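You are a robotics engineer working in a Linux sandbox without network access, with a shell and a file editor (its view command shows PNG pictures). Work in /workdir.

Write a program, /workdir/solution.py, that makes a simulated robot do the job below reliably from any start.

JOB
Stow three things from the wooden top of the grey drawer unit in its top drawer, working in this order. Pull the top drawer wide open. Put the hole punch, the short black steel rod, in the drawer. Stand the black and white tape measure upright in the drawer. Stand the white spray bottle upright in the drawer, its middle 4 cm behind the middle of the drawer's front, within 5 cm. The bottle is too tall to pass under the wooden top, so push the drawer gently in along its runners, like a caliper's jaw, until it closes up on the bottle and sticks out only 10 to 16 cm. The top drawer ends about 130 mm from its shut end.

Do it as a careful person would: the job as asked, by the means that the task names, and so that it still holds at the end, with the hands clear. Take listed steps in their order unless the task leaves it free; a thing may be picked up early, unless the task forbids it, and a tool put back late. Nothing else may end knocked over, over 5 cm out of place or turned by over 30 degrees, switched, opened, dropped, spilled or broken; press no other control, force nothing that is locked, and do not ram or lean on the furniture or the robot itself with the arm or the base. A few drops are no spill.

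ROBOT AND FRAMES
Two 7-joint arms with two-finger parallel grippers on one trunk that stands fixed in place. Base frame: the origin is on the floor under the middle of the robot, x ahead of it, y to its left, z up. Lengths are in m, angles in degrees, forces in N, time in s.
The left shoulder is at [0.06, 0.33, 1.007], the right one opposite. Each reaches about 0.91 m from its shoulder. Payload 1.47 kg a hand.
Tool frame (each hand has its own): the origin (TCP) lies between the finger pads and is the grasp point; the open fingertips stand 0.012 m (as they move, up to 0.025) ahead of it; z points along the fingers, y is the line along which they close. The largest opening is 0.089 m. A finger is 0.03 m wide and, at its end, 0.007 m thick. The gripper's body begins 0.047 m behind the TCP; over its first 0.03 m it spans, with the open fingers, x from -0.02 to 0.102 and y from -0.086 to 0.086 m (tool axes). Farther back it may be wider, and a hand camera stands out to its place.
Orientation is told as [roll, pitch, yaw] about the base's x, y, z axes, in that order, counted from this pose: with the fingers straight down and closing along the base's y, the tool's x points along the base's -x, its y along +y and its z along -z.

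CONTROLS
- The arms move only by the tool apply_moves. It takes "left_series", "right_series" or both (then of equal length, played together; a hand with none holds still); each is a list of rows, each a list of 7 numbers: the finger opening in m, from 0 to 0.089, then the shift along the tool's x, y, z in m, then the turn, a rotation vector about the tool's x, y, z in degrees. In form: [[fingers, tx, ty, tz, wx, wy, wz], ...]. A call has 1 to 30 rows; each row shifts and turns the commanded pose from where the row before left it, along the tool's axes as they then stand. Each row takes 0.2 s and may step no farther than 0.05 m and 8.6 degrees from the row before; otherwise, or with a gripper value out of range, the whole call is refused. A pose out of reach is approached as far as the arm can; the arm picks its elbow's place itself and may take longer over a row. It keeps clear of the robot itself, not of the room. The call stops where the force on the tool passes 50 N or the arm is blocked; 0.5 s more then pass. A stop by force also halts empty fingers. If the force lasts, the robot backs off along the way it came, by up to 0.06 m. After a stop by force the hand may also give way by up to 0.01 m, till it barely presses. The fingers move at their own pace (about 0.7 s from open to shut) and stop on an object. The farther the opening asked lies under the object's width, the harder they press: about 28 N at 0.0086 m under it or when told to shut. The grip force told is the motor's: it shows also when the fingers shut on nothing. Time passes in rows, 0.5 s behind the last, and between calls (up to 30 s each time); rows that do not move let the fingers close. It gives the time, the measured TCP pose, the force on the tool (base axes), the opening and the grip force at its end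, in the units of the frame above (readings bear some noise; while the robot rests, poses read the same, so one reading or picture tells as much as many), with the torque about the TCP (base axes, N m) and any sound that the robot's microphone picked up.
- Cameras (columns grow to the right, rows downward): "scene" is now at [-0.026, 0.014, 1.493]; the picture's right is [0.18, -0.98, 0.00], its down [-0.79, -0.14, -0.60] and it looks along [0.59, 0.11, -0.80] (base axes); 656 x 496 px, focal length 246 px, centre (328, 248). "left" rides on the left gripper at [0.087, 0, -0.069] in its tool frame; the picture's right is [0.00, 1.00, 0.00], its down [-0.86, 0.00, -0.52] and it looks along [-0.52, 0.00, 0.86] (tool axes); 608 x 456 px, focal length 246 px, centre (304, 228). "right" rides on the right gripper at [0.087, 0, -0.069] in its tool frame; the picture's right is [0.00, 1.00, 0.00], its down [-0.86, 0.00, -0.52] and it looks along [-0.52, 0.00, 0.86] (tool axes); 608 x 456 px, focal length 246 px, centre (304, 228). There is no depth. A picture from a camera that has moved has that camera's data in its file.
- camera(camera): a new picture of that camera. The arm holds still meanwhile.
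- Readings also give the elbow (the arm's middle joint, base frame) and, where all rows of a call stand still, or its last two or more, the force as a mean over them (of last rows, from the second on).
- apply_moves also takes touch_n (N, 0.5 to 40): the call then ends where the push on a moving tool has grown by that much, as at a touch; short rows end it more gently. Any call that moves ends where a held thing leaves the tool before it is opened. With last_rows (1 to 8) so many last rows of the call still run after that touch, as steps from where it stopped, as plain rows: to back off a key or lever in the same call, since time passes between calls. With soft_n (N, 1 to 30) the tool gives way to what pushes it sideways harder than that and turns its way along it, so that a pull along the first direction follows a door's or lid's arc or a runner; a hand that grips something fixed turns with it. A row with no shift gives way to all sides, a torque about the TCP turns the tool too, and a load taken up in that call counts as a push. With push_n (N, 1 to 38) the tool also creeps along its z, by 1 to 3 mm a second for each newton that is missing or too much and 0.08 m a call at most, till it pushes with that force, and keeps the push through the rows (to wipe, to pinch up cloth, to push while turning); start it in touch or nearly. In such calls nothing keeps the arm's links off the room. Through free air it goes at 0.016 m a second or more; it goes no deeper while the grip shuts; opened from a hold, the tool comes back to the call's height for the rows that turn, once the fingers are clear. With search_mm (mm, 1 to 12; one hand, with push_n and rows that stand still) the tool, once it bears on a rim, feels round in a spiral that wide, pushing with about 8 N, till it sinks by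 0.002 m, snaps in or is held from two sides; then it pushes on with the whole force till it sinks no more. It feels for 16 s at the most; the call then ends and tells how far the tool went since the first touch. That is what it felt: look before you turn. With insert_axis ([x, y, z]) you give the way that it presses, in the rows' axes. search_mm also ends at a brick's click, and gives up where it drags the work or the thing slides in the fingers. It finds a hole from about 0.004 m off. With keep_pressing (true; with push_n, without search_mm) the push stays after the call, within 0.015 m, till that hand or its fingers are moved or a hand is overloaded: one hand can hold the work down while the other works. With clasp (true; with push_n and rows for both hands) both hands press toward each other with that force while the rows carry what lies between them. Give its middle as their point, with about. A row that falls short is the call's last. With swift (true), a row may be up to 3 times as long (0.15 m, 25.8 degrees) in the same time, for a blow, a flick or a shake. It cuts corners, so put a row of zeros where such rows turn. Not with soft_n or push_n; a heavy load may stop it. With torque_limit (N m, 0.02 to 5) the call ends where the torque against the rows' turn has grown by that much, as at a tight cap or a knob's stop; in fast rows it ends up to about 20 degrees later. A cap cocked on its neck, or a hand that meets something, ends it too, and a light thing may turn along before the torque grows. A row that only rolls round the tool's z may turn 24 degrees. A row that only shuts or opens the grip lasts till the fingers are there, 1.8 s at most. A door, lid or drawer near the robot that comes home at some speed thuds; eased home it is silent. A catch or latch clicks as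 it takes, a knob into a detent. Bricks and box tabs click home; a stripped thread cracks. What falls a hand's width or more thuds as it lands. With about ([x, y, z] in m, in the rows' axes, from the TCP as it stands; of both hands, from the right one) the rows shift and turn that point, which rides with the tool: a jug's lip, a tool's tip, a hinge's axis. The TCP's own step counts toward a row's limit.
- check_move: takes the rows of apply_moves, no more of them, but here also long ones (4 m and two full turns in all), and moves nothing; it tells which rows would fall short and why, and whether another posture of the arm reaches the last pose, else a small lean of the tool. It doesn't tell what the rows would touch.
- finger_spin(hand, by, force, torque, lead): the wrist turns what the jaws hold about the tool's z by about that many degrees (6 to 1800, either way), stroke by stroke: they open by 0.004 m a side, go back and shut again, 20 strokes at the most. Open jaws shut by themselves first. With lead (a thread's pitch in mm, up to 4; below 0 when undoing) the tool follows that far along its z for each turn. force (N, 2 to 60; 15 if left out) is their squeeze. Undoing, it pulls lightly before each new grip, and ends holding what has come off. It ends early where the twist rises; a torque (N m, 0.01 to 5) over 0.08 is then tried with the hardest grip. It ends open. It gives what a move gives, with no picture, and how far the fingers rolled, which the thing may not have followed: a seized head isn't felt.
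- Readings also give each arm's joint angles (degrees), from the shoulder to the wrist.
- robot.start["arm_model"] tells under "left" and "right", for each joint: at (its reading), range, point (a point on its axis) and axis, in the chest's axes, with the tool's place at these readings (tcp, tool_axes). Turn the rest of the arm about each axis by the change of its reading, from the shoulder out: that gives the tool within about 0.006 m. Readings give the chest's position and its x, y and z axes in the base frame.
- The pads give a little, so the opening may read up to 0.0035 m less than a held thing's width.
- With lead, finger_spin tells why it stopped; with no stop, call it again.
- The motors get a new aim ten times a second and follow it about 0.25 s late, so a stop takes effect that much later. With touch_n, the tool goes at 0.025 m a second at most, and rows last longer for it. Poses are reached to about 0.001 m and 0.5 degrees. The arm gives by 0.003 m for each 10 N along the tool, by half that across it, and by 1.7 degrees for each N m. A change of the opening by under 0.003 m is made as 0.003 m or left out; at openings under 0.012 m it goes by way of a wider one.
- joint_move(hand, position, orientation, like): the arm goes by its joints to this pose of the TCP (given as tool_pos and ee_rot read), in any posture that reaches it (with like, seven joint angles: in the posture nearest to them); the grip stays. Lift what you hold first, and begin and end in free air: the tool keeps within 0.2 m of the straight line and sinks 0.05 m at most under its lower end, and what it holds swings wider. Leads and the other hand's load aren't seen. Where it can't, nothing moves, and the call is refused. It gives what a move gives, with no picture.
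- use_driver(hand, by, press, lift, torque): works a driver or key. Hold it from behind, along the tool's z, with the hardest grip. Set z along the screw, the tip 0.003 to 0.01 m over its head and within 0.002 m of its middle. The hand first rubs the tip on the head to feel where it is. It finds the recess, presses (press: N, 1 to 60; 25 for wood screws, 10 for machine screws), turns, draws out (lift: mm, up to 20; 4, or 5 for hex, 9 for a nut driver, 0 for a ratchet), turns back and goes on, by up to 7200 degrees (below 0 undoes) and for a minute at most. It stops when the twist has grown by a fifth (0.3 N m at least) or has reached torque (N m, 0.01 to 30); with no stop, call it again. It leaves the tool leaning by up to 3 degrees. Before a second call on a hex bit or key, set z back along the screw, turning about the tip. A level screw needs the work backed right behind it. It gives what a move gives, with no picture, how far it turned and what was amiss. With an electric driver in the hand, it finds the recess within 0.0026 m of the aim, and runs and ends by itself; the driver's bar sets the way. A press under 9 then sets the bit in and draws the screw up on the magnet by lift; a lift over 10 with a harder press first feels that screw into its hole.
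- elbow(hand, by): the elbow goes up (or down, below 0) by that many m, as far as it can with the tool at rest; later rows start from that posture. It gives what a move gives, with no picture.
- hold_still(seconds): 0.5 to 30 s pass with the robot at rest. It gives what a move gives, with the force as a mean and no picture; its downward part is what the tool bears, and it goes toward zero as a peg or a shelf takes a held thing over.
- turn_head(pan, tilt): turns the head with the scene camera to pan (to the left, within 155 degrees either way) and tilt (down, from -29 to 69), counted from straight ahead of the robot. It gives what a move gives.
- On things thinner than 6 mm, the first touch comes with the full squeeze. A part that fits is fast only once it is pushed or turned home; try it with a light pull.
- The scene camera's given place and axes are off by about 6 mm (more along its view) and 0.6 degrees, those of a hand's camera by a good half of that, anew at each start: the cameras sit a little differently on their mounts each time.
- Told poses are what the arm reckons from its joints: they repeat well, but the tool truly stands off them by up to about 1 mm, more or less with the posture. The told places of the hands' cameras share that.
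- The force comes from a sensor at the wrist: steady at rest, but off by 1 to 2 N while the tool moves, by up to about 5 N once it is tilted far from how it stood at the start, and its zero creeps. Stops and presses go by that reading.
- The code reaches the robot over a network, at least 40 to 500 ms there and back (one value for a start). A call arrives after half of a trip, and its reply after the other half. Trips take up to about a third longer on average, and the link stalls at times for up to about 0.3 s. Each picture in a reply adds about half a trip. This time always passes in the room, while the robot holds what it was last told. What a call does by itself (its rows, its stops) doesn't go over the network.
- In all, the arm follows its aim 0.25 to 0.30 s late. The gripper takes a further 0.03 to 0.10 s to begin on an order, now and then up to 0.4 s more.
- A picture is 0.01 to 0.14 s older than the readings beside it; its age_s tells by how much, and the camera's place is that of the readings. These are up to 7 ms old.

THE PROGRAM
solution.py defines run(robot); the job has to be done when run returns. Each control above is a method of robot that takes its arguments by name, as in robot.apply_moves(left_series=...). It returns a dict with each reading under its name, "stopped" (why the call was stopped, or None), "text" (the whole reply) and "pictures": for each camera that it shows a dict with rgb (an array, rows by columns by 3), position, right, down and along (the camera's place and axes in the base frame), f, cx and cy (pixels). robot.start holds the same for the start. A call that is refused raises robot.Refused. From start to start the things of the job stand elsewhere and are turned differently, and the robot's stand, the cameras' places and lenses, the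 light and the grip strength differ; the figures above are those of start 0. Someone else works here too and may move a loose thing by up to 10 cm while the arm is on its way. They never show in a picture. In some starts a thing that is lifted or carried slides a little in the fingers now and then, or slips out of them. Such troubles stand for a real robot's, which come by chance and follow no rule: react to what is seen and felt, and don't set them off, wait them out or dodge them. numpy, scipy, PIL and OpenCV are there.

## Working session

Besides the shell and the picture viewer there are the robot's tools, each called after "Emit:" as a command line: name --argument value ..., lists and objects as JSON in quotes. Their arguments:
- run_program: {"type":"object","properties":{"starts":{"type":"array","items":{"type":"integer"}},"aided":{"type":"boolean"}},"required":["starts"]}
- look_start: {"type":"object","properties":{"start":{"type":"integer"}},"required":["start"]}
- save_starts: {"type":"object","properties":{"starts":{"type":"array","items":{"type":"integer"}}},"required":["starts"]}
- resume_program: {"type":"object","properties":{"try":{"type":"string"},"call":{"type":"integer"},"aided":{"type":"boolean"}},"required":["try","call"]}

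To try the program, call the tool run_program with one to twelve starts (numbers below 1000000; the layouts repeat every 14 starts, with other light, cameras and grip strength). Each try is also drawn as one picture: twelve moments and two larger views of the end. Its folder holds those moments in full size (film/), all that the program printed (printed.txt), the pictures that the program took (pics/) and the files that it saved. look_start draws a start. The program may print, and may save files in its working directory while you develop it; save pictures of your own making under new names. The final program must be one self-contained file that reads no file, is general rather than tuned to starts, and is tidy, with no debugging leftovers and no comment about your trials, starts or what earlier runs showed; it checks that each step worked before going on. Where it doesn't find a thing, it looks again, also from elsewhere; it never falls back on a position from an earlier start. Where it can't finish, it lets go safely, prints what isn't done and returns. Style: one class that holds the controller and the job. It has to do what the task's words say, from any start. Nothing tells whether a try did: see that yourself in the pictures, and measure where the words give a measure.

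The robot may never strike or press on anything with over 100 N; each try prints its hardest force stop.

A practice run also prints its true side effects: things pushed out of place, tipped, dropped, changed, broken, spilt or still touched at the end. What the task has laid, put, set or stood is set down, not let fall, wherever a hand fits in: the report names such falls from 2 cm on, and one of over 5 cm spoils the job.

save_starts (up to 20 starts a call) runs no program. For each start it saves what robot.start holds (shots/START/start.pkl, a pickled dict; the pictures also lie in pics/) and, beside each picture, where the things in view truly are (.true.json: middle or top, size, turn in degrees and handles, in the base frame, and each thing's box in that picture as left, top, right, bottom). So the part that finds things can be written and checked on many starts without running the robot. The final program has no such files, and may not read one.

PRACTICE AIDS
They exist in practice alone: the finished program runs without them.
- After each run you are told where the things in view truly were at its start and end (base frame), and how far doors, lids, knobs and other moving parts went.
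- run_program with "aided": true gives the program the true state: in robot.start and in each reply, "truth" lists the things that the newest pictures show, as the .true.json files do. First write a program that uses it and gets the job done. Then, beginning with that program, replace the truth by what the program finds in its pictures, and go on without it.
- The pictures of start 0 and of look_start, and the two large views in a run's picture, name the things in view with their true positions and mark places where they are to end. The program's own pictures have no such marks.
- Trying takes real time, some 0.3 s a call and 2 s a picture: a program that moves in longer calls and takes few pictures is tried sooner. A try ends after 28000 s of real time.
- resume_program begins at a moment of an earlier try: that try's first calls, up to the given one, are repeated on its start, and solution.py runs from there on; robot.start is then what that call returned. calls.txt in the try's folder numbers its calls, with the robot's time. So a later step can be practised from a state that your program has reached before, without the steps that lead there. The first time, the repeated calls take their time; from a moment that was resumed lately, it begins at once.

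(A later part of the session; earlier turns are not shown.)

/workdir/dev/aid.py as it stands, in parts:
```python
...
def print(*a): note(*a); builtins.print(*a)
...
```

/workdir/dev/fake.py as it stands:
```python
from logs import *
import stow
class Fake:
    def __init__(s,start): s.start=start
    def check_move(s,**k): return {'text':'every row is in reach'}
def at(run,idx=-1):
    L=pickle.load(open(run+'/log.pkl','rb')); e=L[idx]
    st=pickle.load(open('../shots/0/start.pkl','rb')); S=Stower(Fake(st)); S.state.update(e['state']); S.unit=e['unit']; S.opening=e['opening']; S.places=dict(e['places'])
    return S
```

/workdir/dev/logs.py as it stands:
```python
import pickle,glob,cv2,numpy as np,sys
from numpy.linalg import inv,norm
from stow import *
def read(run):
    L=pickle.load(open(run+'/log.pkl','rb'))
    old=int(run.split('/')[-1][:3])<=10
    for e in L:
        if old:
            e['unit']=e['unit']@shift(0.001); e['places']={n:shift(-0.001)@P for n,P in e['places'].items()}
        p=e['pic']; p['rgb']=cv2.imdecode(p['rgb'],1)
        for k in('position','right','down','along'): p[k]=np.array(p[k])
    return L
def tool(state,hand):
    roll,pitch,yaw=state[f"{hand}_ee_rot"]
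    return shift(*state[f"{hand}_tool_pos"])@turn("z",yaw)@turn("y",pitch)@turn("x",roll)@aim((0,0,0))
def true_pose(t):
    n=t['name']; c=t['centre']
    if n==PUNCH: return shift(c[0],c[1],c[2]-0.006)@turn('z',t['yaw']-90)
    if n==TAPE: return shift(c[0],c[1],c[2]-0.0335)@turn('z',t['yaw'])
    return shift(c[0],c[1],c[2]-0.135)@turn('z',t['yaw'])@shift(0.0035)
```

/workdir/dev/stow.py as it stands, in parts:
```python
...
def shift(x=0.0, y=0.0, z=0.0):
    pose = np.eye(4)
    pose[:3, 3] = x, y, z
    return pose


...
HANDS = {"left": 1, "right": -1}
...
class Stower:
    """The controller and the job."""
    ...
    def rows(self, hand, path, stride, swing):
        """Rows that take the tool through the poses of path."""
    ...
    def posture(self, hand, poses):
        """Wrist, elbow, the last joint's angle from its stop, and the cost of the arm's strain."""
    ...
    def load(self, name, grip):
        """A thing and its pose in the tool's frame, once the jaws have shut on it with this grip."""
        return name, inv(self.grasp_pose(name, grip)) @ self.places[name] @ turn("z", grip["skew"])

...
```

```bash
cd /workdir; grep -v CHECK runs/022_start8/log.txt | cut -c1-230 | head -90
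```

```text
  182.3 l n30  [-0.136, 0.249, 0.2195] F [-0.4, 0.1, 0.1] M [0.0, -0.06, -0.02] w 0.0887 q [59, -8, -19, 101, -17, 99, -50] st 0.0 
  187.8 l n24  [-0.0229, -0.1334, -0.0023] F [-0.4, 0.0, 0.5] M [-0.01, -0.07, 0.0] w 0.0887 q [64, 53, -19, 55, 4, 63, -127] st 0.8 
  196.1 l n30  [-0.1553, 0.3068, 0.2494] F [-0.2, 0.5, 0.4] M [-0.09, -0.03, 0.01] w 0.0887 q [54, -7, -24, 93, -9, 112, -17] st 0.0 
  201.6 l n24  [-0.2366, 0.4811, 0.3071] F [-0.8, -0.3, 0.2] M [0.03, -0.11, 0.04] w 0.0887 q [-1, -51, -16, 123, 10, 92, 123] st 0.0 
STUDY 3 tape seen tilt 90L true tilt90 z0.776 centre e[0, -2, -1] y1.0 True far: tape seen tilt 90L true tilt90 z0.776 centre e[-1, -2, -1] cpu 1.5
SURVEY 3 open 0.3940/0.3938 hole @[-0.09, 0.132, -0.135] e[-1, 4, -1] 2° tilt88 up1.0 | tape seen tilt 90L true tilt90 z0.776 centre e[0, -2, -1] | spray@[0.198, 0.061, 0.0] e[0, -6, -1] -3° tilt0 up1.0 ['spra 494', 'tape 66', 'ho
PLAN tape measure None cpu 0.1
PLAN tape measure None cpu 0.1
PLAN tape measure None cpu 0.1
  209.7 l n27  [-0.0948, -0.1342, -0.0136] F [-1.2, -0.5, 0.4] M [0.0, -0.05, 0.05] w 0.0887 q [51, 41, 24, 91, -89, 66, 122] st 0.0 
  212.2 l n2  [-0.0953, -0.1353, -0.0148] F [-1.6, -0.2, 0.0] M [-0.02, -0.12, 0.01] w 0.0 q [51, 41, 24, 91, -89, 66, 122] st 0.0 
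  214.4 l n7  [-0.0042, -0.1334, -0.0647] F [-0.8, 0.2, 0.6] M [-0.05, -0.04, -0.03] w 0.0 q [48, 53, 19, 79, -94, 59, 120] st 0.0 
  216.1 l n5 {'touch_n': 6} [-0.0051, -0.1335, -0.0762] F [-1.1, -0.5, 1.0] M [-0.03, -0.07, -0.02] w 0.0 q [48, 54, 19, 78, -95, 59, 121] st 0.0 stopped in row 5 (left hand): TOUCH
  219.8 l n15  [-0.0607, -0.0917, -0.0753] F [-1.1, -0.1, 0.3] M [-0.03, -0.07, 0.0] w 0.0 q [48, 43, 19, 96, -96, 61, 130] st 0.2 
  222.0 l n8  [-0.1471, -0.0914, -0.0167] F [-0.9, 0.4, 0.1] M [-0.05, -0.07, -0.07] w 0.0 q [52, 32, 24, 105, -87, 67, 128] st 0.0 
  228.5 l n27  [-0.2366, 0.483, 0.306] F [-0.7, -0.1, 0.0] M [0.01, -0.09, 0.04] w 0.0877 q [2, -52, -18, 123, 8, 91, 125] st 0.0 
  240.3 l n30  [-0.1358, 0.2497, 0.2187] F [-0.3, -0.1, 0.0] M [0.02, -0.05, -0.02] w 0.0877 q [77, -10, -35, 101, -19, 99, -48] st 0.0 
  245.8 l n24  [-0.0255, -0.1327, -0.0037] F [-0.3, -0.2, 0.6] M [0.04, -0.04, 0.01] w 0.0877 q [70, 55, -30, 55, 14, 64, -131] st 0.7 
  254.1 l n30  [-0.1582, 0.3085, 0.2458] F [-0.4, 0.2, -0.1] M [-0.04, -0.03, 0.0] w 0.0877 q [69, -9, -38, 94, -10, 112, -14] st 0.0 
  259.6 l n24  [-0.2398, 0.4831, 0.3028] F [-0.9, -0.1, 0.1] M [0.02, -0.11, 0.05] w 0.0877 q [3, -54, -18, 124, 7, 91, 126] st 0.0 
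STUDY 7 tape seen tilt 90L true tilt90 z0.776 centre e[1, -1, -1] y-1.0 True far: tape seen tilt 90L true tilt90 z0.776 centre e[0, 0, -1] cpu 1.4
SURVEY 7 open 0.3940/0.3938 hole @[-0.09, 0.132, -0.135] e[-1, 4, -1] 2° tilt88 up1.0 | tape seen tilt 90L true tilt90 z0.776 centre e[1, -1, -1] | spray@[0.198, 0.061, 0.0] e[0, -6, -1] -3° tilt0 up1.0 ['spra 498', 'tape 68', 'ho
PLAN tape measure None cpu 0.1
PLAN tape measure None cpu 0.1
PLAN tape measure None cpu 0.1
  267.1 l n27  [-0.0937, -0.1339, -0.0145] F [-1.4, 0.0, 0.3] M [-0.04, -0.08, -0.02] w 0.0877 q [53, 41, 21, 91, -88, 65, 122] st 0.0 
  268.8 l n2  [-0.0926, -0.1331, -0.015] F [-1.0, 0.1, 0.1] M [-0.03, -0.07, -0.04] w 0.0 q [53, 41, 21, 91, -88, 65, 122] st 0.0 
  270.9 l n7  [-0.0056, -0.1327, -0.0653] F [-1.3, -0.2, 0.2] M [-0.01, -0.08, 0.02] w 0.0 q [49, 52, 17, 79, -93, 58, 120] st 0.0 
  272.5 l n5 {'touch_n': 6} [-0.0051, -0.1334, -0.0759] F [-1.9, -0.6, 1.6] M [-0.03, -0.09, 0.0] w 0.0 q [50, 54, 16, 78, -92, 58, 120] st 0.0 stopped in row 5 (left hand): TOUCH
  276.2 l n15  [-0.0614, -0.0918, -0.0762] F [-1.0, -0.4, 0.4] M [0.0, -0.04, 0.03] w 0.0 q [50, 43, 17, 96, -94, 59, 130] st 0.2 
  278.5 l n8  [-0.1473, -0.0901, -0.0168] F [-1.1, -0.1, 0.1] M [-0.02, -0.09, 0.0] w 0.0 q [55, 31, 21, 106, -86, 66, 129] st 0.0 
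  285.0 l n27  [-0.2353, 0.4824, 0.3081] F [-0.9, 0.1, -0.3] M [-0.04, -0.14, 0.03] w 0.0877 q [6, -53, -19, 123, 6, 91, 128] st 0.0 
  296.5 l n30  [-0.1344, 0.2485, 0.2189] F [-0.6, 0.1, 0.4] M [-0.04, -0.07, -0.03] w 0.0877 q [83, -9, -40, 100, -20, 100, -47] st 0.0 
  302.0 l n24  [-0.0245, -0.1322, -0.0052] F [-0.8, -0.4, 0.4] M [0.05, -0.12, 0.01] w 0.0877 q [73, 56, -37, 55, 20, 65, -134] st 0.7 
  310.4 l n30  [-0.1558, 0.3077, 0.2486] F [-0.3, 0.3, 0.3] M [-0.04, -0.04, -0.01] w 0.0877 q [77, -10, -45, 93, -11, 113, -13] st 0.0 
  315.9 l n24  [-0.2385, 0.482, 0.3072] F [-0.8, 0.2, 0.0] M [-0.04, -0.09, 0.02] w 0.0877 q [7, -54, -19, 123, 5, 91, 128] st 0.0 
STUDY 11 tape seen tilt 90L true tilt90 z0.776 centre e[2, -1, -1] y-1.0 True far: tape seen tilt 90L true tilt90 z0.776 centre e[0, -2, -1] cpu 1.6
SURVEY 11 open 0.3940/0.3938 hole @[-0.09, 0.132, -0.135] e[-1, 4, -1] 2° tilt88 up1.0 | tape seen tilt 90L true tilt90 z0.776 centre e[2, -1, -1] | spray@[0.198, 0.062, 0.0] e[0, -5, -1] -3° tilt0 up1.0 ['spra 500', 'tape 67', 'h
PLAN tape measure None cpu 0.1
PLAN tape measure None cpu 0.1
PLAN tape measure None cpu 0.1
  324.1 l n27  [-0.0895, -0.1328, -0.0129] F [-0.7, 0.1, 0.1] M [-0.03, -0.05, -0.03] w 0.0877 q [56, 40, 17, 91, -85, 62, 122] st 0.0 
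  326.5 l n2  [-0.091, -0.1336, -0.0142] F [-0.9, -0.2, 0.4] M [-0.02, -0.05, 0.0] w 0.0 q [56, 40, 17, 91, -86, 63, 122] st 0.0 
  328.6 l n7  [-0.005, -0.1324, -0.0662] F [-1.2, 0.1, 0.2] M [-0.05, -0.08, -0.04] w 0.0 q [52, 52, 12, 79, -90, 56, 120] st 0.0 
  330.3 l n5 {'touch_n': 6} [-0.0044, -0.1332, -0.0762] F [-1.1, 0.2, 0.4] M [-0.06, -0.06, -0.06] w 0.0 q [52, 53, 12, 78, -90, 55, 121] st 0.0 stopped in row 5 (left hand): TOUCH
  334.0 l n15  [-0.0602, -0.0907, -0.0751] F [-0.8, 0.1, 0.4] M [-0.03, -0.02, -0.03] w 0.0 q [54, 42, 12, 96, -92, 57, 130] st 0.2 
  336.3 l n8  [-0.1468, -0.0906, -0.0161] F [-1.0, 0.2, 0.3] M [-0.04, -0.04, -0.05] w 0.0 q [58, 31, 17, 105, -84, 64, 128] st 0.0 
  342.8 l n27  [-0.239, 0.4835, 0.3055] F [-0.8, -0.2, 0.1] M [0.02, -0.1, 0.05] w 0.088 q [11, -56, -21, 123, 3, 91, 131] st 0.0 
  354.4 l n30  [-0.1359, 0.2493, 0.2179] F [-0.5, 0.0, 0.1] M [-0.01, -0.07, -0.02] w 0.088 q [103, -15, -55, 100, -24, 102, -42] st 0.0 
  360.7 l n24  [-0.0228, -0.1351, -0.0033] F [-0.9, 0.2, 0.3] M [-0.03, -0.13, -0.01] w 0.088 q [64, 54, -20, 54, 4, 64, -127] st 0.8 
  369.1 l n30  [-0.1551, 0.308, 0.2481] F [-0.3, 0.0, 0.1] M [0.0, -0.04, -0.02] w 0.088 q [54, -7, -25, 94, -9, 112, -17] st 0.0 
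  374.6 l n24  [-0.237, 0.4836, 0.3051] F [-1.1, -0.1, 0.2] M [-0.01, -0.13, 0.05] w 0.088 q [-1, -51, -17, 123, 10, 92, 122] st 0.0 
STUDY 15 tape seen tilt 90L true tilt90 z0.776 centre e[2, -1, -1] y-1.0 True far: tape seen tilt 90L true tilt90 z0.776 centre e[0, -2, -1] cpu 1.5
SURVEY 15 open 0.3940/0.3938 hole @[-0.09, 0.132, -0.135] e[-1, 4, -1] 2° tilt88 up1.0 | tape seen tilt 90L true tilt90 z0.776 centre e[2, -1, -1] | spray@[0.198, 0.062, 0.0] e[0, -5, -1] -2° tilt0 up1.0 ['spra 508', 'tape 70', 'h
PLAN tape measure None cpu 0.1
PLAN tape measure None cpu 0.1
PLAN tape measure None cpu 0.1
  382.7 l n27  [-0.0897, -0.1319, -0.015] F [-1.3, 0.1, 0.5] M [-0.04, -0.04, -0.03] w 0.088 q [49, 42, 25, 91, -90, 67, 122] st 0.0 
  385.2 l n2  [-0.0909, -0.1315, -0.0162] F [-1.0, 0.0, 0.2] M [-0.03, -0.06, -0.03] w 0.0 q [50, 42, 25, 91, -90, 67, 122] st 0.0 
  387.3 l n7  [-0.005, -0.1329, -0.0648] F [-1.2, 0.2, 0.6] M [-0.05, -0.03, -0.06] w 0.0 q [47, 53, 21, 79, -95, 60, 119] st 0.0 
  389.1 l n5 {'touch_n': 6} [-0.0039, -0.1339, -0.0764] F [-1.2, 0.0, 0.9] M [-0.03, -0.03, -0.01] w 0.0 q [47, 54, 20, 78, -96, 60, 121] st 0.0 stopped in row 5 (left hand): TOUCH
  392.8 l n15  [-0.06, -0.0911, -0.0756] F [-0.9, 0.1, 0.3] M [-0.04, -0.05, -0.04] w 0.0 q [47, 43, 20, 97, -97, 61, 130] st 0.2 
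  395.2 l n8  [-0.1477, -0.0906, -0.0159] F [-1.0, -0.1, 0.1] M [-0.02, -0.08, -0.01] w 0.0 q [51, 32, 25, 105, -87, 68, 129] st 0.0 
  401.6 l n27  [-0.2395, 0.4815, 0.307] F [-1.1, -0.1, -0.1] M [-0.01, -0.17, 0.04] w 0.088 q [2, -53, -18, 123, 8, 91, 125] st 0.0 
  413.4 l n30  [-0.1363, 0.248, 0.2197] F [-0.4, -0.1, 0.2] M [0.0, -0.06, -0.02] w 0.088 q [77, -9, -35, 100, -19, 100, -48] st 0.0 
  419.0 l n24  [-0.023, -0.1332, -0.0027] F [-0.9, 0.2, -0.2] M [-0.04, -0.14, -0.01] w 0.088 q [70, 55, -31, 54, 14, 65, -132] st 0.8 
  427.4 l n30  [-0.1576, 0.3082, 0.2467] F [-0.2, 0.2, 0.1] M [-0.03, -0.01, 0.0] w 0.088 q [71, -9, -39, 94, -10, 112, -14] st 0.0 
  432.8 l n24  [-0.2387, 0.482, 0.3036] F [-0.7, -0.3, 0.1] M [0.0, -0.09, 0.02] w 0.088 q [3, -53, -18, 124, 7, 91, 126] st 0.0 
STUDY 19 tape seen tilt 90L true tilt90 z0.776 centre e[2, -2, -1] y-1.0 True far: tape seen tilt 90L true tilt90 z0.776 centre e[0, -2, -1] cpu 1.5
SURVEY 19 open 0.3940/0.3938 hole @[-0.09, 0.132, -0.135] e[-1, 4, -1] 2° tilt88 up1.0 | tape seen tilt 90L true tilt90 z0.776 centre e[2, -2, -1] | spray@[0.198, 0.062, 0.0] e[0, -5, -1] -3° tilt0 up1.0 ['spra 502', 'tape 67', 'h
PLAN tape measure None cpu 0.1
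PLAN tape measure None cpu 0.1
PLAN tape measure None cpu 0.1
  441.0 l n27  [-0.0943, -0.1331, -0.0133] F [-1.1, -0.2, 0.1] M [-0.04, -0.1, 0.0] w 0.088 q [53, 40, 20, 91, -88, 65, 122] st 0.0 
  443.5 l n2  [-0.0952, -0.1331, -0.0133] F [-1.2, 0.1, 0.1] M [-0.04, -0.1, -0.03] w 0.0 q [53, 40, 20, 91, -88, 65, 122] st 0.0 
  445.6 l n7  [-0.0049, -0.1336, -0.0658] F [-1.5, 0.0, 0.7] M [-0.06, -0.04, -0.03] w 0.0 q [50, 52, 16, 78, -92, 57, 119] st 0.0 
  447.2 l n5 {'touch_n': 6} [-0.0053, -0.1339, -0.0763] F [-1.1, -0.4, 1.2] M [-0.06, -0.06, -0.04] w 0.0 q [50, 53, 16, 78, -93, 57, 121] st 0.0 stopped in row 5 (left hand): TOUCH
  450.9 l n15  [-0.0611, -0.0917, -0.0761] F [-0.6, -1.0, 2.9] M [-0.05, -0.11, -0.01] w 0.0 q [51, 43, 16, 97, -94, 58, 130] st 0.2 
MOVED 450.9 tape measure (0.546, -0.234, 0.776, 155.0, 90) -> (0.519, -0.213, 0.776, 155.0, 90)
  453.2 l n8  [-0.148, -0.0903, -0.0166] F [-1.0, 0.2, 0.5] M [-0.05, -0.02, -0.03] w 0.0 q [55, 31, 21, 106, -86, 66, 129] st 0.0 
  459.6 l n27  [-0.2389, 0.4805, 0.3091] F [-0.9, 0.0, 0.7] M [0.01, -0.08, 0.04] w 0.088 q [7, -54, -19, 123, 5, 91, 129] st 0.0 
  471.3 l n30  [-0.147, 0.1982, 0.1607] F [-0.7, 0.3, 0.3] M [-0.06, -0.08, -0.03] w 0.088 q [76, -4, -31, 106, -15, 91, -43] st 0.0 
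  476.4 l n21  [-0.0461, -0.1122, -0.0031] F [-0.8, -0.1, -0.3] M [0.01, -0.13, 0.0] w 0.088 q [73, 46, -28, 70, 8, 58, -129] st 0.0 
  485.7 l n30  [-0.1748, 0.2847, 0.2036] F [-0.7, 0.5, 0.1] M [-0.09, -0.09, 0.0] w 0.088 q [72, -11, -41, 102, -3, 107, 9] st 0.0 
  490.6 l n21  [-0.2386, 0.4828, 0.307] F [-1.0, 0.3, -0.1] M [-0.07, -0.14, 0.03] w 0.088 q [8, -54, -20, 123, 5, 91, 129] st 0.0 
STUDY 23 tape seen tilt 90L true tilt90 z0.776 centre e[2, -1, -1] y1.0 True far: tape seen tilt 90L true tilt90 z0.776 centre e[1, -2, -1] cpu 2.4
SURVEY 23 open 0.3940/0.3938 hole @[-0.09, 0.132, -0.135] e[-1, 4, -1] 2° tilt88 up1.0 | tape seen tilt 90L true tilt90 z0.776 centre e[2, -1, -1] | spray@[0.198, 0.062, 0.0] e[0, -5, -1] -2° tilt0 up1.0 ['spra 513', 'tape 83', 'h
PLAN tape measure left z [0.59, -0.26, -0.77] x [-0.7, 0.31, -0.64] [0.0, 0.0, 0.034] 0.067 skew 0 cpu 0.6
  498.4 l n30  [-0.1323, 0.1032, 0.0807] F [-0.7, -0.2, 0.2] M [-0.01, -0.09, -0.08] w 0.088 q [77, 27, -30, 85, -10, 97, -42] st 0.0 
  502.0 l n15  [-0.0798, -0.0866, -0.0322] F [-1.0, 0.0, 0.4] M [-0.03, -0.08, 0.02] w 0.088 q [70, 28, -19, 109, -54, 12, -98] st 0.0 
```

```bash
cd /workdir; grep -v CHECK runs/022_start8/log.txt | cut -c1-260 | sed -n 88,150p; grep -l "was blocked" runs/*/log.txt
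```

```text
PLAN tape measure left z [0.59, -0.26, -0.77] x [-0.7, 0.31, -0.64] [0.0, 0.0, 0.034] 0.067 skew 0 cpu 0.6
  498.4 l n30  [-0.1323, 0.1032, 0.0807] F [-0.7, -0.2, 0.2] M [-0.01, -0.09, -0.08] w 0.088 q [77, 27, -30, 85, -10, 97, -42] st 0.0 
  502.0 l n15  [-0.0798, -0.0866, -0.0322] F [-1.0, 0.0, 0.4] M [-0.03, -0.08, 0.02] w 0.088 q [70, 28, -19, 109, -54, 12, -98] st 0.0 
INSPECT 24 tape seen tilt 90L true tilt90 z0.776 centre e[1, -1, -1] sc 32.4 ag 0.61 mv 2 before [2, -1, -1]
  503.7 l n3  [-0.0474, -0.0985, -0.0707] F [-1.4, -0.3, 0.4] M [0.01, -0.13, 0.06] w 0.088 q [66, 38, -18, 102, -53, 9, -99] st 0.0 
INSPECT 25 tape seen tilt 90L true tilt90 z0.776 centre e[0, -2, -1] sc 40.8 ag 0.71 mv 2 before [1, -1, -1]
  505.3 l n2  [-0.0488, -0.098, -0.0703] F [-1.4, 0.1, 0.3] M [-0.04, -0.13, 0.03] w 0.088 q [66, 37, -18, 103, -54, 7, -99] st 0.0 
  508.2 l n11 {'touch_n': 3.0} [-0.0201, -0.113, -0.1096] F [-1.3, 0.0, 0.4] M [-0.03, -0.12, 0.03] w 0.088 q [63, 47, -17, 94, -50, 5, -103] st 0.0 
INSPECT 26 tape seen tilt 90L true tilt90 z0.776 centre e[-5, -1, -1] sc 19.9 ag 0.52 mv 4 before [0, -2, -1]
  510.2 l n2  [-0.0196, -0.1126, -0.1087] F [-1.0, -0.1, 3.0] M [0.05, -0.13, 0.0] w 0.0671 q [63, 47, -17, 94, -50, 6, -103] st 0.0 
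  511.7 l n4  [-0.0204, -0.1128, -0.0853] F [-1.3, 0.0, -2.4] M [-0.02, -0.15, 0.05] w 0.0671 q [61, 43, -15, 95, -49, 8, -106] st 0.0 
  514.8 l n9  [-0.1094, 0.0, -0.0827] F [-0.9, -0.1, -2.4] M [0.02, -0.11, 0.01] w 0.0671 q [86, 28, -32, 120, -56, 23, -70] st 0.0 
  517.0 l n9 {'touch_n': 2.5} [-0.1092, 0.0001, -0.1084] F [-0.8, -0.1, -2.3] M [0.0, -0.08, -0.01] w 0.0671 q [86, 32, -32, 119, -58, 20, -66] st 0.0 stopped in row 8 (left hand): TOUCH
  518.3 l n2  [-0.1091, 0.0, -0.1083] F [-1.2, -0.1, 0.3] M [-0.01, -0.12, -0.01] w 0.0857 q [86, 32, -32, 119, -58, 20, -66] st 0.0 
  520.5 l n8  [-0.1475, 0.0004, -0.0222] F [-1.4, -0.2, 0.2] M [-0.01, -0.16, 0.01] w 0.0857 q [89, 15, -29, 124, -54, 33, -73] st 0.0 
  527.6 l n30  [-0.1915, 0.2893, 0.1938] F [-0.4, 0.6, 0.4] M [-0.1, -0.05, 0.04] w 0.0857 q [63, -28, -44, 118, 10, 93, 69] st 0.0 
  531.9 l n18  [-0.2401, 0.4834, 0.3048] F [-1.0, 0.1, 0.1] M [-0.04, -0.13, 0.03] w 0.0857 q [16, -58, -22, 124, 0, 91, 135] st 0.0 
  544.0 l n30  [-0.1521, 0.1611, 0.1025] F [-0.4, 0.4, 0.2] M [-0.05, -0.06, -0.02] w 0.0857 q [97, -5, -53, 114, -9, 77, -27] st 0.0 
  547.7 l n15  [-0.1081, -0.0001, 0.0018] F [-0.6, 0.4, 0.7] M [-0.07, -0.09, 0.0] w 0.0857 q [79, 27, -36, 98, 18, 60, -142] st 0.0 
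  556.8 l n30  [-0.1978, 0.321, 0.2042] F [-0.4, 0.3, 0.2] M [-0.08, -0.04, 0.0] w 0.0857 q [69, -34, -41, 117, -5, 97, 64] st 0.0 
  560.5 l n15  [-0.2419, 0.4817, 0.3055] F [-1.3, -0.1, 0.3] M [-0.01, -0.16, 0.04] w 0.0857 q [17, -59, -22, 124, 0, 90, 136] st 0.0 
STUDY 30 tape seen tilt 90L true tilt90 z0.776 centre e[1, -1, -1] y1.0 True far: tape seen tilt 90L true tilt90 z0.776 centre e[1, 0, -1] cpu 2.2
SURVEY 30 open 0.3940/0.3938 hole @[-0.09, 0.132, -0.135] e[-1, 4, -1] 2° tilt88 up1.0 | tape seen tilt 90L true tilt90 z0.776 centre e[1, -1, -1] | spray@[0.198, 0.062, 0.0] e[0, -5, -1] -2° tilt0 up1.0 ['spra 501', 'tape 85', 'hole 27'] cpu 6.6
PLAN tape measure left z [-0.0, -0.77, -0.64] x [-0.0, -0.64, 0.77] [0.0, 0.0, 0.03] 0.072 skew 0 cpu 1.4
  568.3 l n30  [-0.1667, 0.3093, 0.2452] F [-1.0, 0.1, 0.4] M [-0.02, -0.1, 0.05] w 0.0857 q [86, -81, -37, 138, -43, 76, 4] st 0.0 stopped in row 27 (left hand): the arm was blocked (upper arm on something outside)
Trouble: the left hand did not arrive: stopped in row 27 (left hand): the arm was blocked (upper arm on something outside).
  569.4 l n2  [-0.1668, 0.3092, 0.2452] F [-0.9, 0.0, 0.3] M [-0.02, -0.08, 0.04] w 0.0857 q [86, -81, -37, 138, -43, 76, 4] st 0.0 
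  570.8 l n8  [-0.1756, 0.3219, 0.2641] F [-1.2, 0.2, 0.5] M [-0.01, -0.09, 0.05] w 0.0857 q [85, -80, -34, 136, -40, 79, 3] st 0.0 stopped in row 4 (left hand): the arm was blocked
  577.3 l n27  [-0.239, 0.4825, 0.306] F [-1.1, -0.1, 0.4] M [0.01, -0.12, 0.05] w 0.0857 q [18, -58, -23, 123, 0, 91, 136] st 0.0 
SURVEY 33 open 0.3940/0.3938 hole @[-0.09, 0.132, -0.135] e[-1, 4, -1] 2° tilt88 up1.0 | tape seen tilt 90L true tilt90 z0.776 centre e[1, -1, -1] | spray@[0.198, 0.062, 0.0] e[0, -5, -1] -2° tilt0 up1.0 ['spra 495', 'tape 83', 'hole 27'] cpu 4.1
PLAN tape measure right z [-0.0, -0.77, -0.64] x [-0.0, -0.64, 0.77] [0.0, 0.0, 0.03] 0.072 skew 0 cpu 1.4
  588.6 r n21  [-0.1088, 0.0728, -0.0461] F [1.1, 0.0, 1.0] M [0.06, 0.2, -0.1] w 0.0877 q [32, 45, 29, 82, -42, 105, 160] st 0.5 
INSPECT 34 tape seen tilt 90L true tilt90 z0.776 centre e[1, -1, -1] sc 31.5 ag 0.84 mv 0 before [1, -1, -1]
  590.3 r n3  [-0.1101, 0.0339, -0.0785] F [0.6, 0.2, 0.9] M [0.03, 0.16, -0.05] w 0.0877 q [28, 42, 28, 93, -42, 97, 162] st 0.6 
INSPECT 35 tape seen tilt 90L true tilt90 z0.776 centre e[1, 1, -1] sc 29.3 ag 0.74 mv 2 before [1, -1, -1]
  591.8 r n2  [-0.1085, 0.0359, -0.0787] F [0.7, 0.2, 0.6] M [0.0, 0.16, -0.06] w 0.0877 q [28, 42, 28, 92, -42, 97, 161] st 0.6 
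  594.5 r n10 {'touch_n': 3.0} [-0.1101, -0.0029, -0.1113] F [0.6, 0.1, 0.7] M [0.03, 0.15, -0.04] w 0.0877 q [25, 41, 27, 100, -44, 91, 163] st 0.7 
INSPECT 36 tape seen tilt 90L true tilt90 z0.776 centre e[1, 1, -1] sc 25.6 ag 0.65 mv 0 before [1, 1, -1]
  596.5 r n2  [-0.1101, -0.0027, -0.1111] F [0.6, -0.2, 0.9] M [0.12, 0.19, -0.06] w 0.072 q [25, 41, 27, 100, -44, 91, 163] st 0.7 
  598.0 r n4  [-0.1098, -0.003, -0.0854] F [0.9, 0.0, -2.0] M [0.02, 0.18, -0.09] w 0.072 q [25, 38, 27, 101, -43, 93, 161] st 0.6 
  603.9 r n24  [-0.1853, 0.1228, -0.0804] F [0.6, -0.8, -2.8] M [0.06, 0.09, 0.05] w 0.072 q [-13, 20, 50, 134, 44, 35, 58] st 0.0 
  605.9 r n8 {'touch_n': 2.5} [-0.1853, 0.1229, -0.1028] F [0.5, -0.6, -2.8] M [0.05, 0.09, 0.05] w 0.072 q [-11, 24, 48, 134, 43, 32, 56] st 0.0 stopped in row 6 (right hand): TOUCH
  607.2 r n2  [-0.1854, 0.1235, -0.1026] F [0.5, -0.2, 0.0] M [0.01, 0.1, 0.07] w 0.0877 q [-11, 24, 48, 134, 43, 32, 56] st 0.0 
  609.5 r n8  [-0.1662, 0.0896, -0.0166] F [0.5, -0.3, -0.3] M [0.05, 0.11, 0.07] w 0.0877 q [-19, 7, 49, 133, 45, 52, 58] st 0.0 
  614.2 r n18  [-0.2375, -0.2773, 0.3065] F [0.5, -0.5, 0.1] M [0.02, 0.09, 0.01] w 0.0877 q [-54, -46, 5, 120, 33, 107, 93] st 0.0 
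  JM right 616.1 [-2.1, -51.9, -16.6, 123.3, 10.8, 92.6, 122.6] None
  627.2 l n27  [-0.1735, 0.0721, 0.0018] F [-0.2, 0.2, 0.6] M [-0.07, -0.05, -0.02] w 0.0857 q [90, 36, -46, 90, 10, 90, -33] st 0.0 
  636.0 l n27  [-0.2407, 0.4835, 0.3052] F [-0.8, -0.1, 0.6] M [0.02, -0.06, 0.04] w 0.0857 q [19, -59, -23, 124, -1, 90, 137] st 0.0 
STUDY 40 tape @[-0.184, 0.13, -0.135] e[3, 1, -2] -0° tilt1 up1.0 y-0.0 True far: tape @[-0.189, 0.13, -0.135] e[-2, 1, -2] -0° tilt1 up1.0 cpu 2.5
SURVEY 40 open 0.3940/0.3938 hole @[-0.09, 0.132, -0.135] e[-1, 4, -1] 2° tilt88 up1.0 | tape @[-0.184, 0.13, -0.135] e[3, 1, -2] -0° tilt1 up1.0 | spray@[0.198, 0.062, 0.0] e[0, -5, -1] -3° tilt0 up1.0 ['spra 499', 'tape 67', 'hole 26'] cpu 6.5
PLAN spray bottle right z [0.24, 0.83, -0.5] x [-0.14, -0.48, -0.87] [-0.012, 0.004, 0.255] 0.027 skew -20 cpu 1.2
  643.0 r n21  [0.1712, -0.0334, 0.3057] F [0.2, -0.5, -0.8] M [0.09, 0.06, 0.04] w 0.0716 q [11, 25, -17, 66, 67, 78, 94] st 0.0 
INSPECT 43 spray@[0.198, 0.062, 0.0] e[0, -5, -1] -3° tilt0 up1.0 sc 600.0 ag 0.88 mv 0 before [0, -5, -1] -3° tilt0 up1.0
  645.4 r n3  [0.1828, 0.0065, 0.2792] F [0.4, -0.5, -0.3] M [0.03, 0.08, 0.05] w 0.0716 q [15, 28, -16, 66, 67, 73, 94] st 0.0 
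INSPECT 46 spray@[0.198, 0.062, 0.0] e[0, -5, -1] -2° tilt0 up1.0 sc 626.0 ag 0.88 mv 0 before [0, -5, -1] -3° tilt0 up1.0
  647.6 r n2  [0.1828, 0.008, 0.2809] F [0.5, -0.7, -0.3] M [0.04, 0.09, 0.08] w 0.0716 q [13, 30, -15, 63, 67, 76, 94] st 0.0 
  650.6 r n11 {'touch_n': 3.0} [0.195, 0.0498, 0.2546] F [0.4, -0.5, 0.0] M [0.02, 0.09, 0.05] w 0.0716 q [19, 33, -17, 62, 69, 71, 94] st 0.1 
INSPECT 49 spray@[0.198, 0.061, 0.0] e[0, -6, -1] 0° tilt0 up1.0 sc 656.9 ag 0.89 mv 1 before [0, -5, -1] -2° tilt0 up1.0
  653.8 r n2  [0.1954, 0.0498, 0.2552] F [1.1, -0.2, 2.3] M [0.03, 0.11, 0.04] w 0.0239 q [19, 34, -17, 62, 69, 71, 94] st 0.1 
MOVED 653.8 spray bottle (0.737, -0.039, 1.03, 97.0, 0) -> (0.739, -0.037, 1.03, 75.0, 0)
  656.0 r n4  [0.1958, 0.0491, 0.2797] F [0.4, -0.6, -7.9] M [-0.14, 0.13, 0.05] w 0.0239 q [18, 35, -17, 57, 68, 73, 98] st 0.4 
LOAD 52 spray@[0.2, 0.062, 0.027] e[-1, -6, 1] 0° tilt0 up1.0 seen tilt 0.3 sc 567.6 ag 0.92 mv 3 nominal [-2, -8, -2] 0° tilt0 up1.0
  665.5 r n30  [-0.1908, -0.0862, 0.2784] F [0.6, 0.1, -7.3] M [0.0, -0.05, 0.11] w 0.0239 q [26, 20, -12, 66, 16, 152, 13] st 1.4 
runs/019_start6/log.txt
runs/022_start8/log.txt
```

```bash
cd /workdir/dev; grep -B3 "was blocked" ../runs/019_start6/log.txt | cut -c1-250; python - <<'E'
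import pickle,glob,numpy as np
mx={}
for run in sorted(glob.glob('../runs/0[12][0-9]_start*')):
    try: L=pickle.load(open(run+'/log.pkl','rb'))
    except Exception: continue
    if int(run[8:11])<17: continue
    ys=[(round(e['state']['left_elbow'][1]-e['unit'][1,3],3),round(e['unit'][1,3],2),[int(q) for q in e['state']['left_joint angles']],e['state']['left_elbow']) for e in L[6:]]
    if ys: print(run[8:],max(ys))
E
```

```text
SURVEY 84 open 0.3952/0.3945 hole @[0.107, 0.005, 0.0] e[-1, 7, 0] 2° tilt88 up1.0 | tape seen tilt 90L true tilt90 z0.776 centre e[3, -5, 0] | spray@[0.135, 0.233, 0.0] e[1, -2, 0] -2° tilt0 up1.0 ['spra 359', 'tape 73', 'hole 18'] cpu 4.6
PLAN tape measure right z [-0.78, 0.37, -0.5] x [-0.45, 0.22, 0.87] [0.0, 0.0, 0.03] 0.072 skew 0 cpu 1.0
  639.5 r n30  [-0.2108, -0.1156, 0.1883] F [1.3, -0.2, -0.2] M [0.04, 0.15, 0.14] w 0.0876 q [76, -72, -38, 147, -26, 65, -17] st 0.0 
  644.5 r n21  [-0.176, 0.1098, -0.0407] F [0.9, -0.2, -0.6] M [0.05, 0.12, 0.04] w 0.0876 q [155, -91, -92, 97, -32, 81, -89] st 0.0 stopped in row 21 (right hand): the arm was blocked
Trouble: the right hand did not arrive: stopped in row 21 (right hand): the arm was blocked.
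017_start14 (np.float64(0.401), np.float64(-0.05), [64, -14, 0, 116, 0, 78, -3], [0.0501, 0.3512, 1.3038])
017_start15 (np.float64(0.388), np.float64(-0.05), [-2, -51, -16, 123, 10, 92, 122], [-0.1403, 0.337, 1.2272])
017_start16 (np.float64(0.337), np.float64(-0.0), [-2, -51, -16, 123, 11, 92, 122], [-0.14, 0.3359, 1.2271])
017_start17 (np.float64(0.464), np.float64(-0.05), [16, -57, -22, 123, 0, 91, 135], [-0.1459, 0.4099, 1.2061])
017_start18 (np.float64(0.378), np.float64(0.01), [82, -19, -22, 118, -7, 79, -22], [0.0729, 0.384, 1.3])
017_start19 (np.float64(0.475), np.float64(-0.05), [75, -27, -22, 129, -10, 76, 35], [0.056, 0.424, 1.2901])
017_start20 (np.float64(0.388), np.float64(-0.05), [-2, -51, -16, 123, 10, 92, 122], [-0.1401, 0.3379, 1.2271])
017_start21 (np.float64(0.451), np.float64(-0.05), [13, -56, -21, 123, 2, 91, 134], [-0.1481, 0.4002, 1.2081])
017_start22 (np.float64(0.435), np.float64(-0.1), [-2, -51, -16, 123, 11, 92, 122], [-0.14, 0.336, 1.2279])
017_start23 (np.float64(0.437), np.float64(-0.0), [21, -59, -24, 124, -2, 90, 138], [-0.144, 0.4329, 1.1979])
017_start24 (np.float64(0.416), np.float64(-0.05), [4, -54, -19, 123, 7, 91, 127], [-0.1459, 0.3651, 1.2189])
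017_start25 (np.float64(0.381), np.float64(-0.05), [-3, -51, -16, 123, 11, 92, 121], [-0.138, 0.3312, 1.229])
018_start17 (np.float64(0.392), np.float64(-0.06), [-2, -52, -16, 123, 10, 92, 122], [-0.1401, 0.337, 1.2268])
018_start18 (np.float64(0.333), np.float64(0.0), [-2, -52, -16, 123, 10, 92, 122], [-0.1401, 0.337, 1.2273])
018_start20 (np.float64(0.388), np.float64(-0.05), [-2, -51, -16, 123, 10, 92, 122], [-0.14, 0.337, 1.2269])
018_start23 (np.float64(0.337), np.float64(-0.0), [-2, -51, -16, 123, 11, 92, 122], [-0.1397, 0.3361, 1.228])
019_start0 (np.float64(0.426), np.float64(-0.05), [77, -18, -24, 146, -9, 50, -119], [0.0717, 0.3789, 1.3001])
019_start1 (np.float64(0.427), np.float64(-0.05), [87, -17, -27, 91, -8, 104, -140], [0.082, 0.377, 1.3])
019_start2 (np.float64(0.395), np.float64(-0.0), [11, -56, -21, 123, 3, 91, 132], [-0.1469, 0.3929, 1.2109])
019_start3 (np.float64(0.62), np.float64(-0.05), [100, -56, -102, 157, -48, 6, -41], [0.1559, 0.5679, 1.157])
019_start4 (np.float64(0.336), np.float64(0.0), [-2, -52, -16, 123, 10, 92, 122], [-0.1401, 0.337, 1.2271])
019_start6 (np.float64(0.498), np.float64(-0.05), [24, -60, -24, 123, -4, 91, 141], [-0.1419, 0.4469, 1.1918])
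019_start7 (np.float64(0.575), np.float64(-0.05), [129, -87, -94, 120, -45, 56, -66], [0.2872, 0.5221, 1.015])
020_start0 (np.float64(0.433), np.float64(-0.05), [10, -55, -20, 124, 3, 91, 131], [-0.147, 0.3859, 1.2131])
020_start1 (np.float64(0.453), np.float64(-0.05), [14, -56, -22, 123, 1, 90, 133], [-0.1471, 0.4031, 1.2082])
020_start10 (np.float64(0.463), np.float64(-0.05), [15, -57, -22, 123, 0, 91, 134], [-0.147, 0.4101, 1.2051])
020_start3 (np.float64(0.393), np.float64(-0.05), [-1, -52, -16, 123, 10, 92, 123], [-0.1419, 0.34, 1.225])
020_start5 (np.float64(0.389), np.float64(-0.05), [27, -15, 8, 145, 2, 50, 33], [0.0298, 0.3362, 1.3029])
020_start6 (np.float64(0.457), np.float64(-0.05), [14, -57, -22, 123, 1, 91, 134], [-0.1479, 0.4061, 1.2071])
020_start8 (np.float64(0.439), np.float64(-0.1), [-2, -51, -16, 123, 10, 92, 122], [-0.1402, 0.3369, 1.2268])
020_start9 (np.float64(0.421), np.float64(-0.0), [17, -58, -23, 123, 0, 91, 136], [-0.147, 0.4189, 1.202])
021_start0 (np.float64(0.418), np.float64(-0.05), [6, -53, -19, 123, 6, 92, 127], [-0.1441, 0.37, 1.22])
021_start1 (np.float64(0.387), np.float64(-0.05), [-2, -51, -16, 123, 10, 92, 122], [-0.14, 0.337, 1.228])
021_start2 (np.float64(0.427), np.float64(-0.0), [124, -35, -49, 88, -28, 112, -131], [0.172, 0.424, 1.266])
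021_start3 (np.float64(0.37), np.float64(-0.05), [10, 16, -12, 58, 31, 93, -65], [0.192, 0.3172, 1.2731])
021_start4 (np.float64(0.336), np.float64(0.0), [-2, -51, -16, 123, 11, 92, 122], [-0.1401, 0.337, 1.2272])
021_start5 (np.float64(0.389), np.float64(-0.05), [-2, -51, -16, 123, 10, 92, 122], [-0.14, 0.3369, 1.2272])
021_start6 (np.float64(0.374), np.float64(-0.05), [19, 0, -8, 83, 6, 66, -12], [0.111, 0.321, 1.3])
021_start7 (np.float64(0.402), np.float64(-0.05), [0, -53, -17, 123, 8, 92, 125], [-0.145, 0.349, 1.222])
021_start8 (np.float64(0.513), np.float64(-0.1), [16, -57, -22, 124, 0, 90, 135], [-0.1482, 0.4109, 1.2037])
021_start9 (np.float64(0.352), np.float64(-0.0), [1, -53, -17, 124, 8, 91, 125], [-0.145, 0.3512, 1.2219])
022_start8 (np.float64(0.526), np.float64(-0.1), [19, -59, -23, 124, -1, 90, 137], [-0.148, 0.4239, 1.1979])
```

View /workdir/runs/022_start8/film.png

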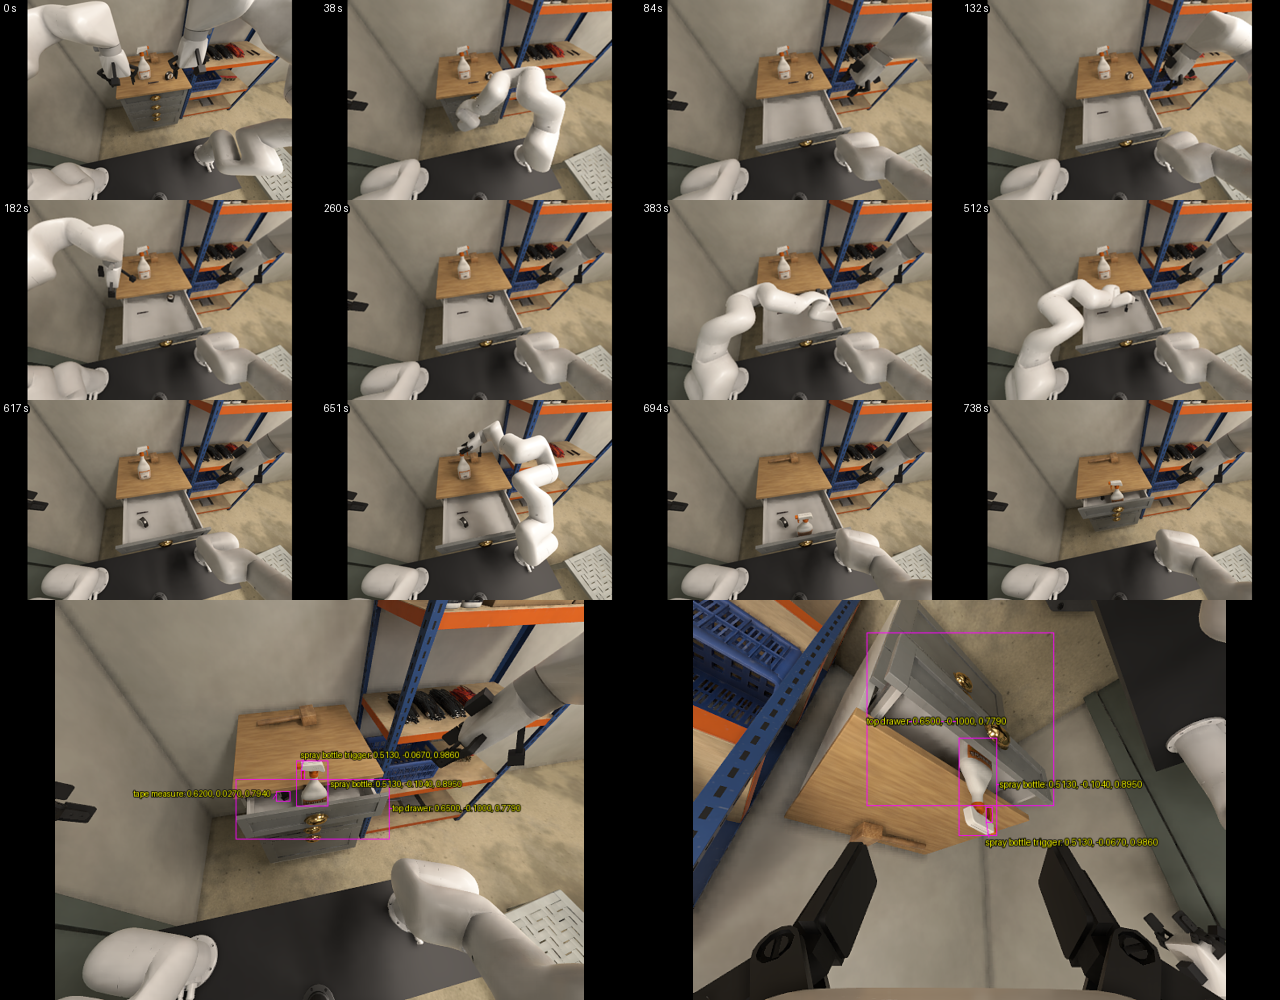

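```bash
cd /workdir/dev; export OMP_NUM_THREADS=1; cat > q6.py <<'E'
from fake import *
import re
np.set_printoptions(precision=2,suppress=True,linewidth=200)
st=pickle.load(open('../shots/0/start.pkl','rb'))
def fk(hand,q):
    m=st['arm_model'][hand]; T=np.eye(4); P=[]
    for at_,p,a,qq in zip(m['at'],m['point'],m['axis'],q):
        P.append((T@np.r_[p,1])[:3]+st['chest position'])
        R=np.eye(4); R[:3,:3]=Rotation.from_rotvec(np.radians(qq-at_)*np.array(a)).as_matrix(); T=T@shift(*p)@R@shift(*-np.array(p))
    E=np.eye(4); E[:3,3]=m['tcp']; E[:3,:3]=np.array(m['tool_axes']).T
    return np.array(P),shift(*st['chest position'])@T@E
if __name__=='__main__':
  S=Stower(Fake(st)); rows=[]
  for f in sorted(glob.glob('../runs/0[12]*/log.txt')):
    if int(f[8:11])<17: continue
    for l in open(f):
        m=re.match(r'\s+([\d.]+) ([lr]) n(\d+).* q (\[.*?\]) st (\S+)',l)
        if m:
            h={'l':'left','r':'right'}[m[2]]; q=eval(m[4]); P,T=fk(h,q); w,e,tw,s=S.posture(h,T)
            rows.append((round(P[3][1]*HANDS[h],3),f[8:-8],m[1],h,q,P[3].round(2).tolist(),e.round(2).tolist(),w.round(2).tolist(),round(float(s),1)))
  rows.sort(reverse=True); print(len(rows))
  for r in rows[:25]: print(*r)
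E
python q6.py
```

```text
10756
0.626 019_start6 515.8 right [89, -95, -41, 131, -28, 91, -31] [0.09, -0.63, 1.02] [-0.05, -0.27, 1.28] [0.26, -0.43, 1.33] 0.0
0.619 019_start6 427.2 right [70, -92, -44, 147, -29, 82, -31] [-0.01, -0.62, 1.03] [-0.11, -0.26, 1.24] [0.21, -0.39, 1.27] 0.0
0.614 022_start8 569.4 left [86, -81, -37, 138, -43, 76, 4] [0.07, 0.61, 1.09] [-0.13, 0.33, 1.24] [0.22, 0.33, 1.31] 0.0
0.614 022_start8 568.3 left [86, -81, -37, 138, -43, 76, 4] [0.07, 0.61, 1.09] [-0.13, 0.33, 1.24] [0.22, 0.33, 1.31] 0.0
0.612 022_start8 570.8 left [85, -80, -34, 136, -40, 79, 3] [0.06, 0.61, 1.1] [-0.13, 0.32, 1.24] [0.21, 0.34, 1.33] 0.0
0.609 019_start3 172.7 left [67, -82, -51, 141, -20, 67, -43] [-0.01, 0.61, 1.08] [-0.05, 0.28, 1.28] [0.26, 0.43, 1.27] 0.0
0.607 019_start7 323.6 left [73, -77, -50, 142, -30, 71, -33] [0.02, 0.61, 1.11] [-0.08, 0.31, 1.27] [0.27, 0.37, 1.26] 0.0
0.606 019_start3 180.3 left [82, -69, -83, 156, -39, 31, -48] [0.07, 0.61, 1.12] [0.02, 0.33, 1.3] [0.31, 0.31, 1.1] 1.0
0.596 019_start6 639.5 right [76, -72, -38, 147, -26, 65, -17] [0.03, -0.6, 1.14] [-0.13, -0.36, 1.24] [0.22, -0.3, 1.27] 0.0
0.576 019_start3 178.0 left [102, -61, -104, 154, -48, 10, -46] [0.16, 0.58, 1.14] [0.11, 0.32, 1.3] [0.33, 0.26, 1.03] 1.0
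0.576 019_start3 176.8 left [102, -61, -104, 154, -49, 10, -45] [0.16, 0.58, 1.14] [0.11, 0.32, 1.3] [0.33, 0.26, 1.03] 1.0
0.573 019_start7 181.0 right [54, -73, -51, 141, -16, 60, -45] [-0.07, -0.57, 1.12] [-0.05, -0.27, 1.28] [0.26, -0.45, 1.27] 0.0
0.567 019_start7 183.6 right [90, -52, -101, 157, -30, 2, -54] [0.11, -0.57, 1.18] [0.1, -0.33, 1.3] [0.34, -0.32, 1.04] 1.2
0.566 019_start3 175.2 left [100, -56, -102, 157, -48, 6, -41] [0.15, 0.57, 1.16] [0.09, 0.32, 1.3] [0.31, 0.26, 1.04] 1.3
0.559 021_start5 203.0 right [111, -67, -78, 140, -66, 79, -48] [0.2, -0.56, 1.13] [0.07, -0.33, 1.3] [0.33, -0.21, 1.1] 0.0
0.558 021_start5 210.0 right [110, -66, -71, 138, -60, 83, -48] [0.2, -0.56, 1.14] [0.04, -0.34, 1.3] [0.33, -0.21, 1.15] 0.0
0.557 021_start5 207.8 right [113, -67, -88, 142, -75, 73, -45] [0.21, -0.56, 1.12] [0.11, -0.31, 1.3] [0.33, -0.22, 1.04] 0.0
0.557 021_start5 206.3 right [113, -67, -88, 142, -75, 73, -45] [0.21, -0.56, 1.12] [0.11, -0.31, 1.3] [0.33, -0.22, 1.04] 0.0
0.555 020_start10 464.0 left [52, -73, -27, 122, -22, 97, 162] [-0.09, 0.55, 1.14] [-0.06, 0.2, 1.25] [0.15, 0.42, 1.41] 0.0
0.552 021_start5 200.9 right [110, -64, -63, 132, -53, 89, -50] [0.19, -0.55, 1.16] [0.02, -0.35, 1.3] [0.33, -0.21, 1.21] 0.0
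0.548 019_start7 187.2 right [107, -52, -111, 151, -28, -4, -55] [0.18, -0.55, 1.17] [0.15, -0.32, 1.29] [0.37, -0.28, 1.01] 0.8
0.543 019_start7 185.5 right [108, -51, -112, 152, -27, -6, -54] [0.18, -0.54, 1.18] [0.15, -0.31, 1.29] [0.36, -0.28, 1.01] 1.0
0.537 020_start8 201.3 left [-133, 70, 152, 123, -18, 95, 158] [-0.1, 0.54, 1.15] [-0.07, 0.21, 1.25] [0.16, 0.42, 1.41] 0.0
0.534 019_start4 437.7 right [-134, 70, 152, 123, -18, 95, 157] [-0.1, -0.53, 1.15] [-0.07, -0.21, 1.25] [0.16, -0.42, 1.41] 0.0
0.527 021_start0 158.2 right [44, -70, -27, 123, -17, 94, 157] [-0.11, -0.53, 1.15] [-0.06, -0.2, 1.24] [0.15, -0.42, 1.41] 0.0
```

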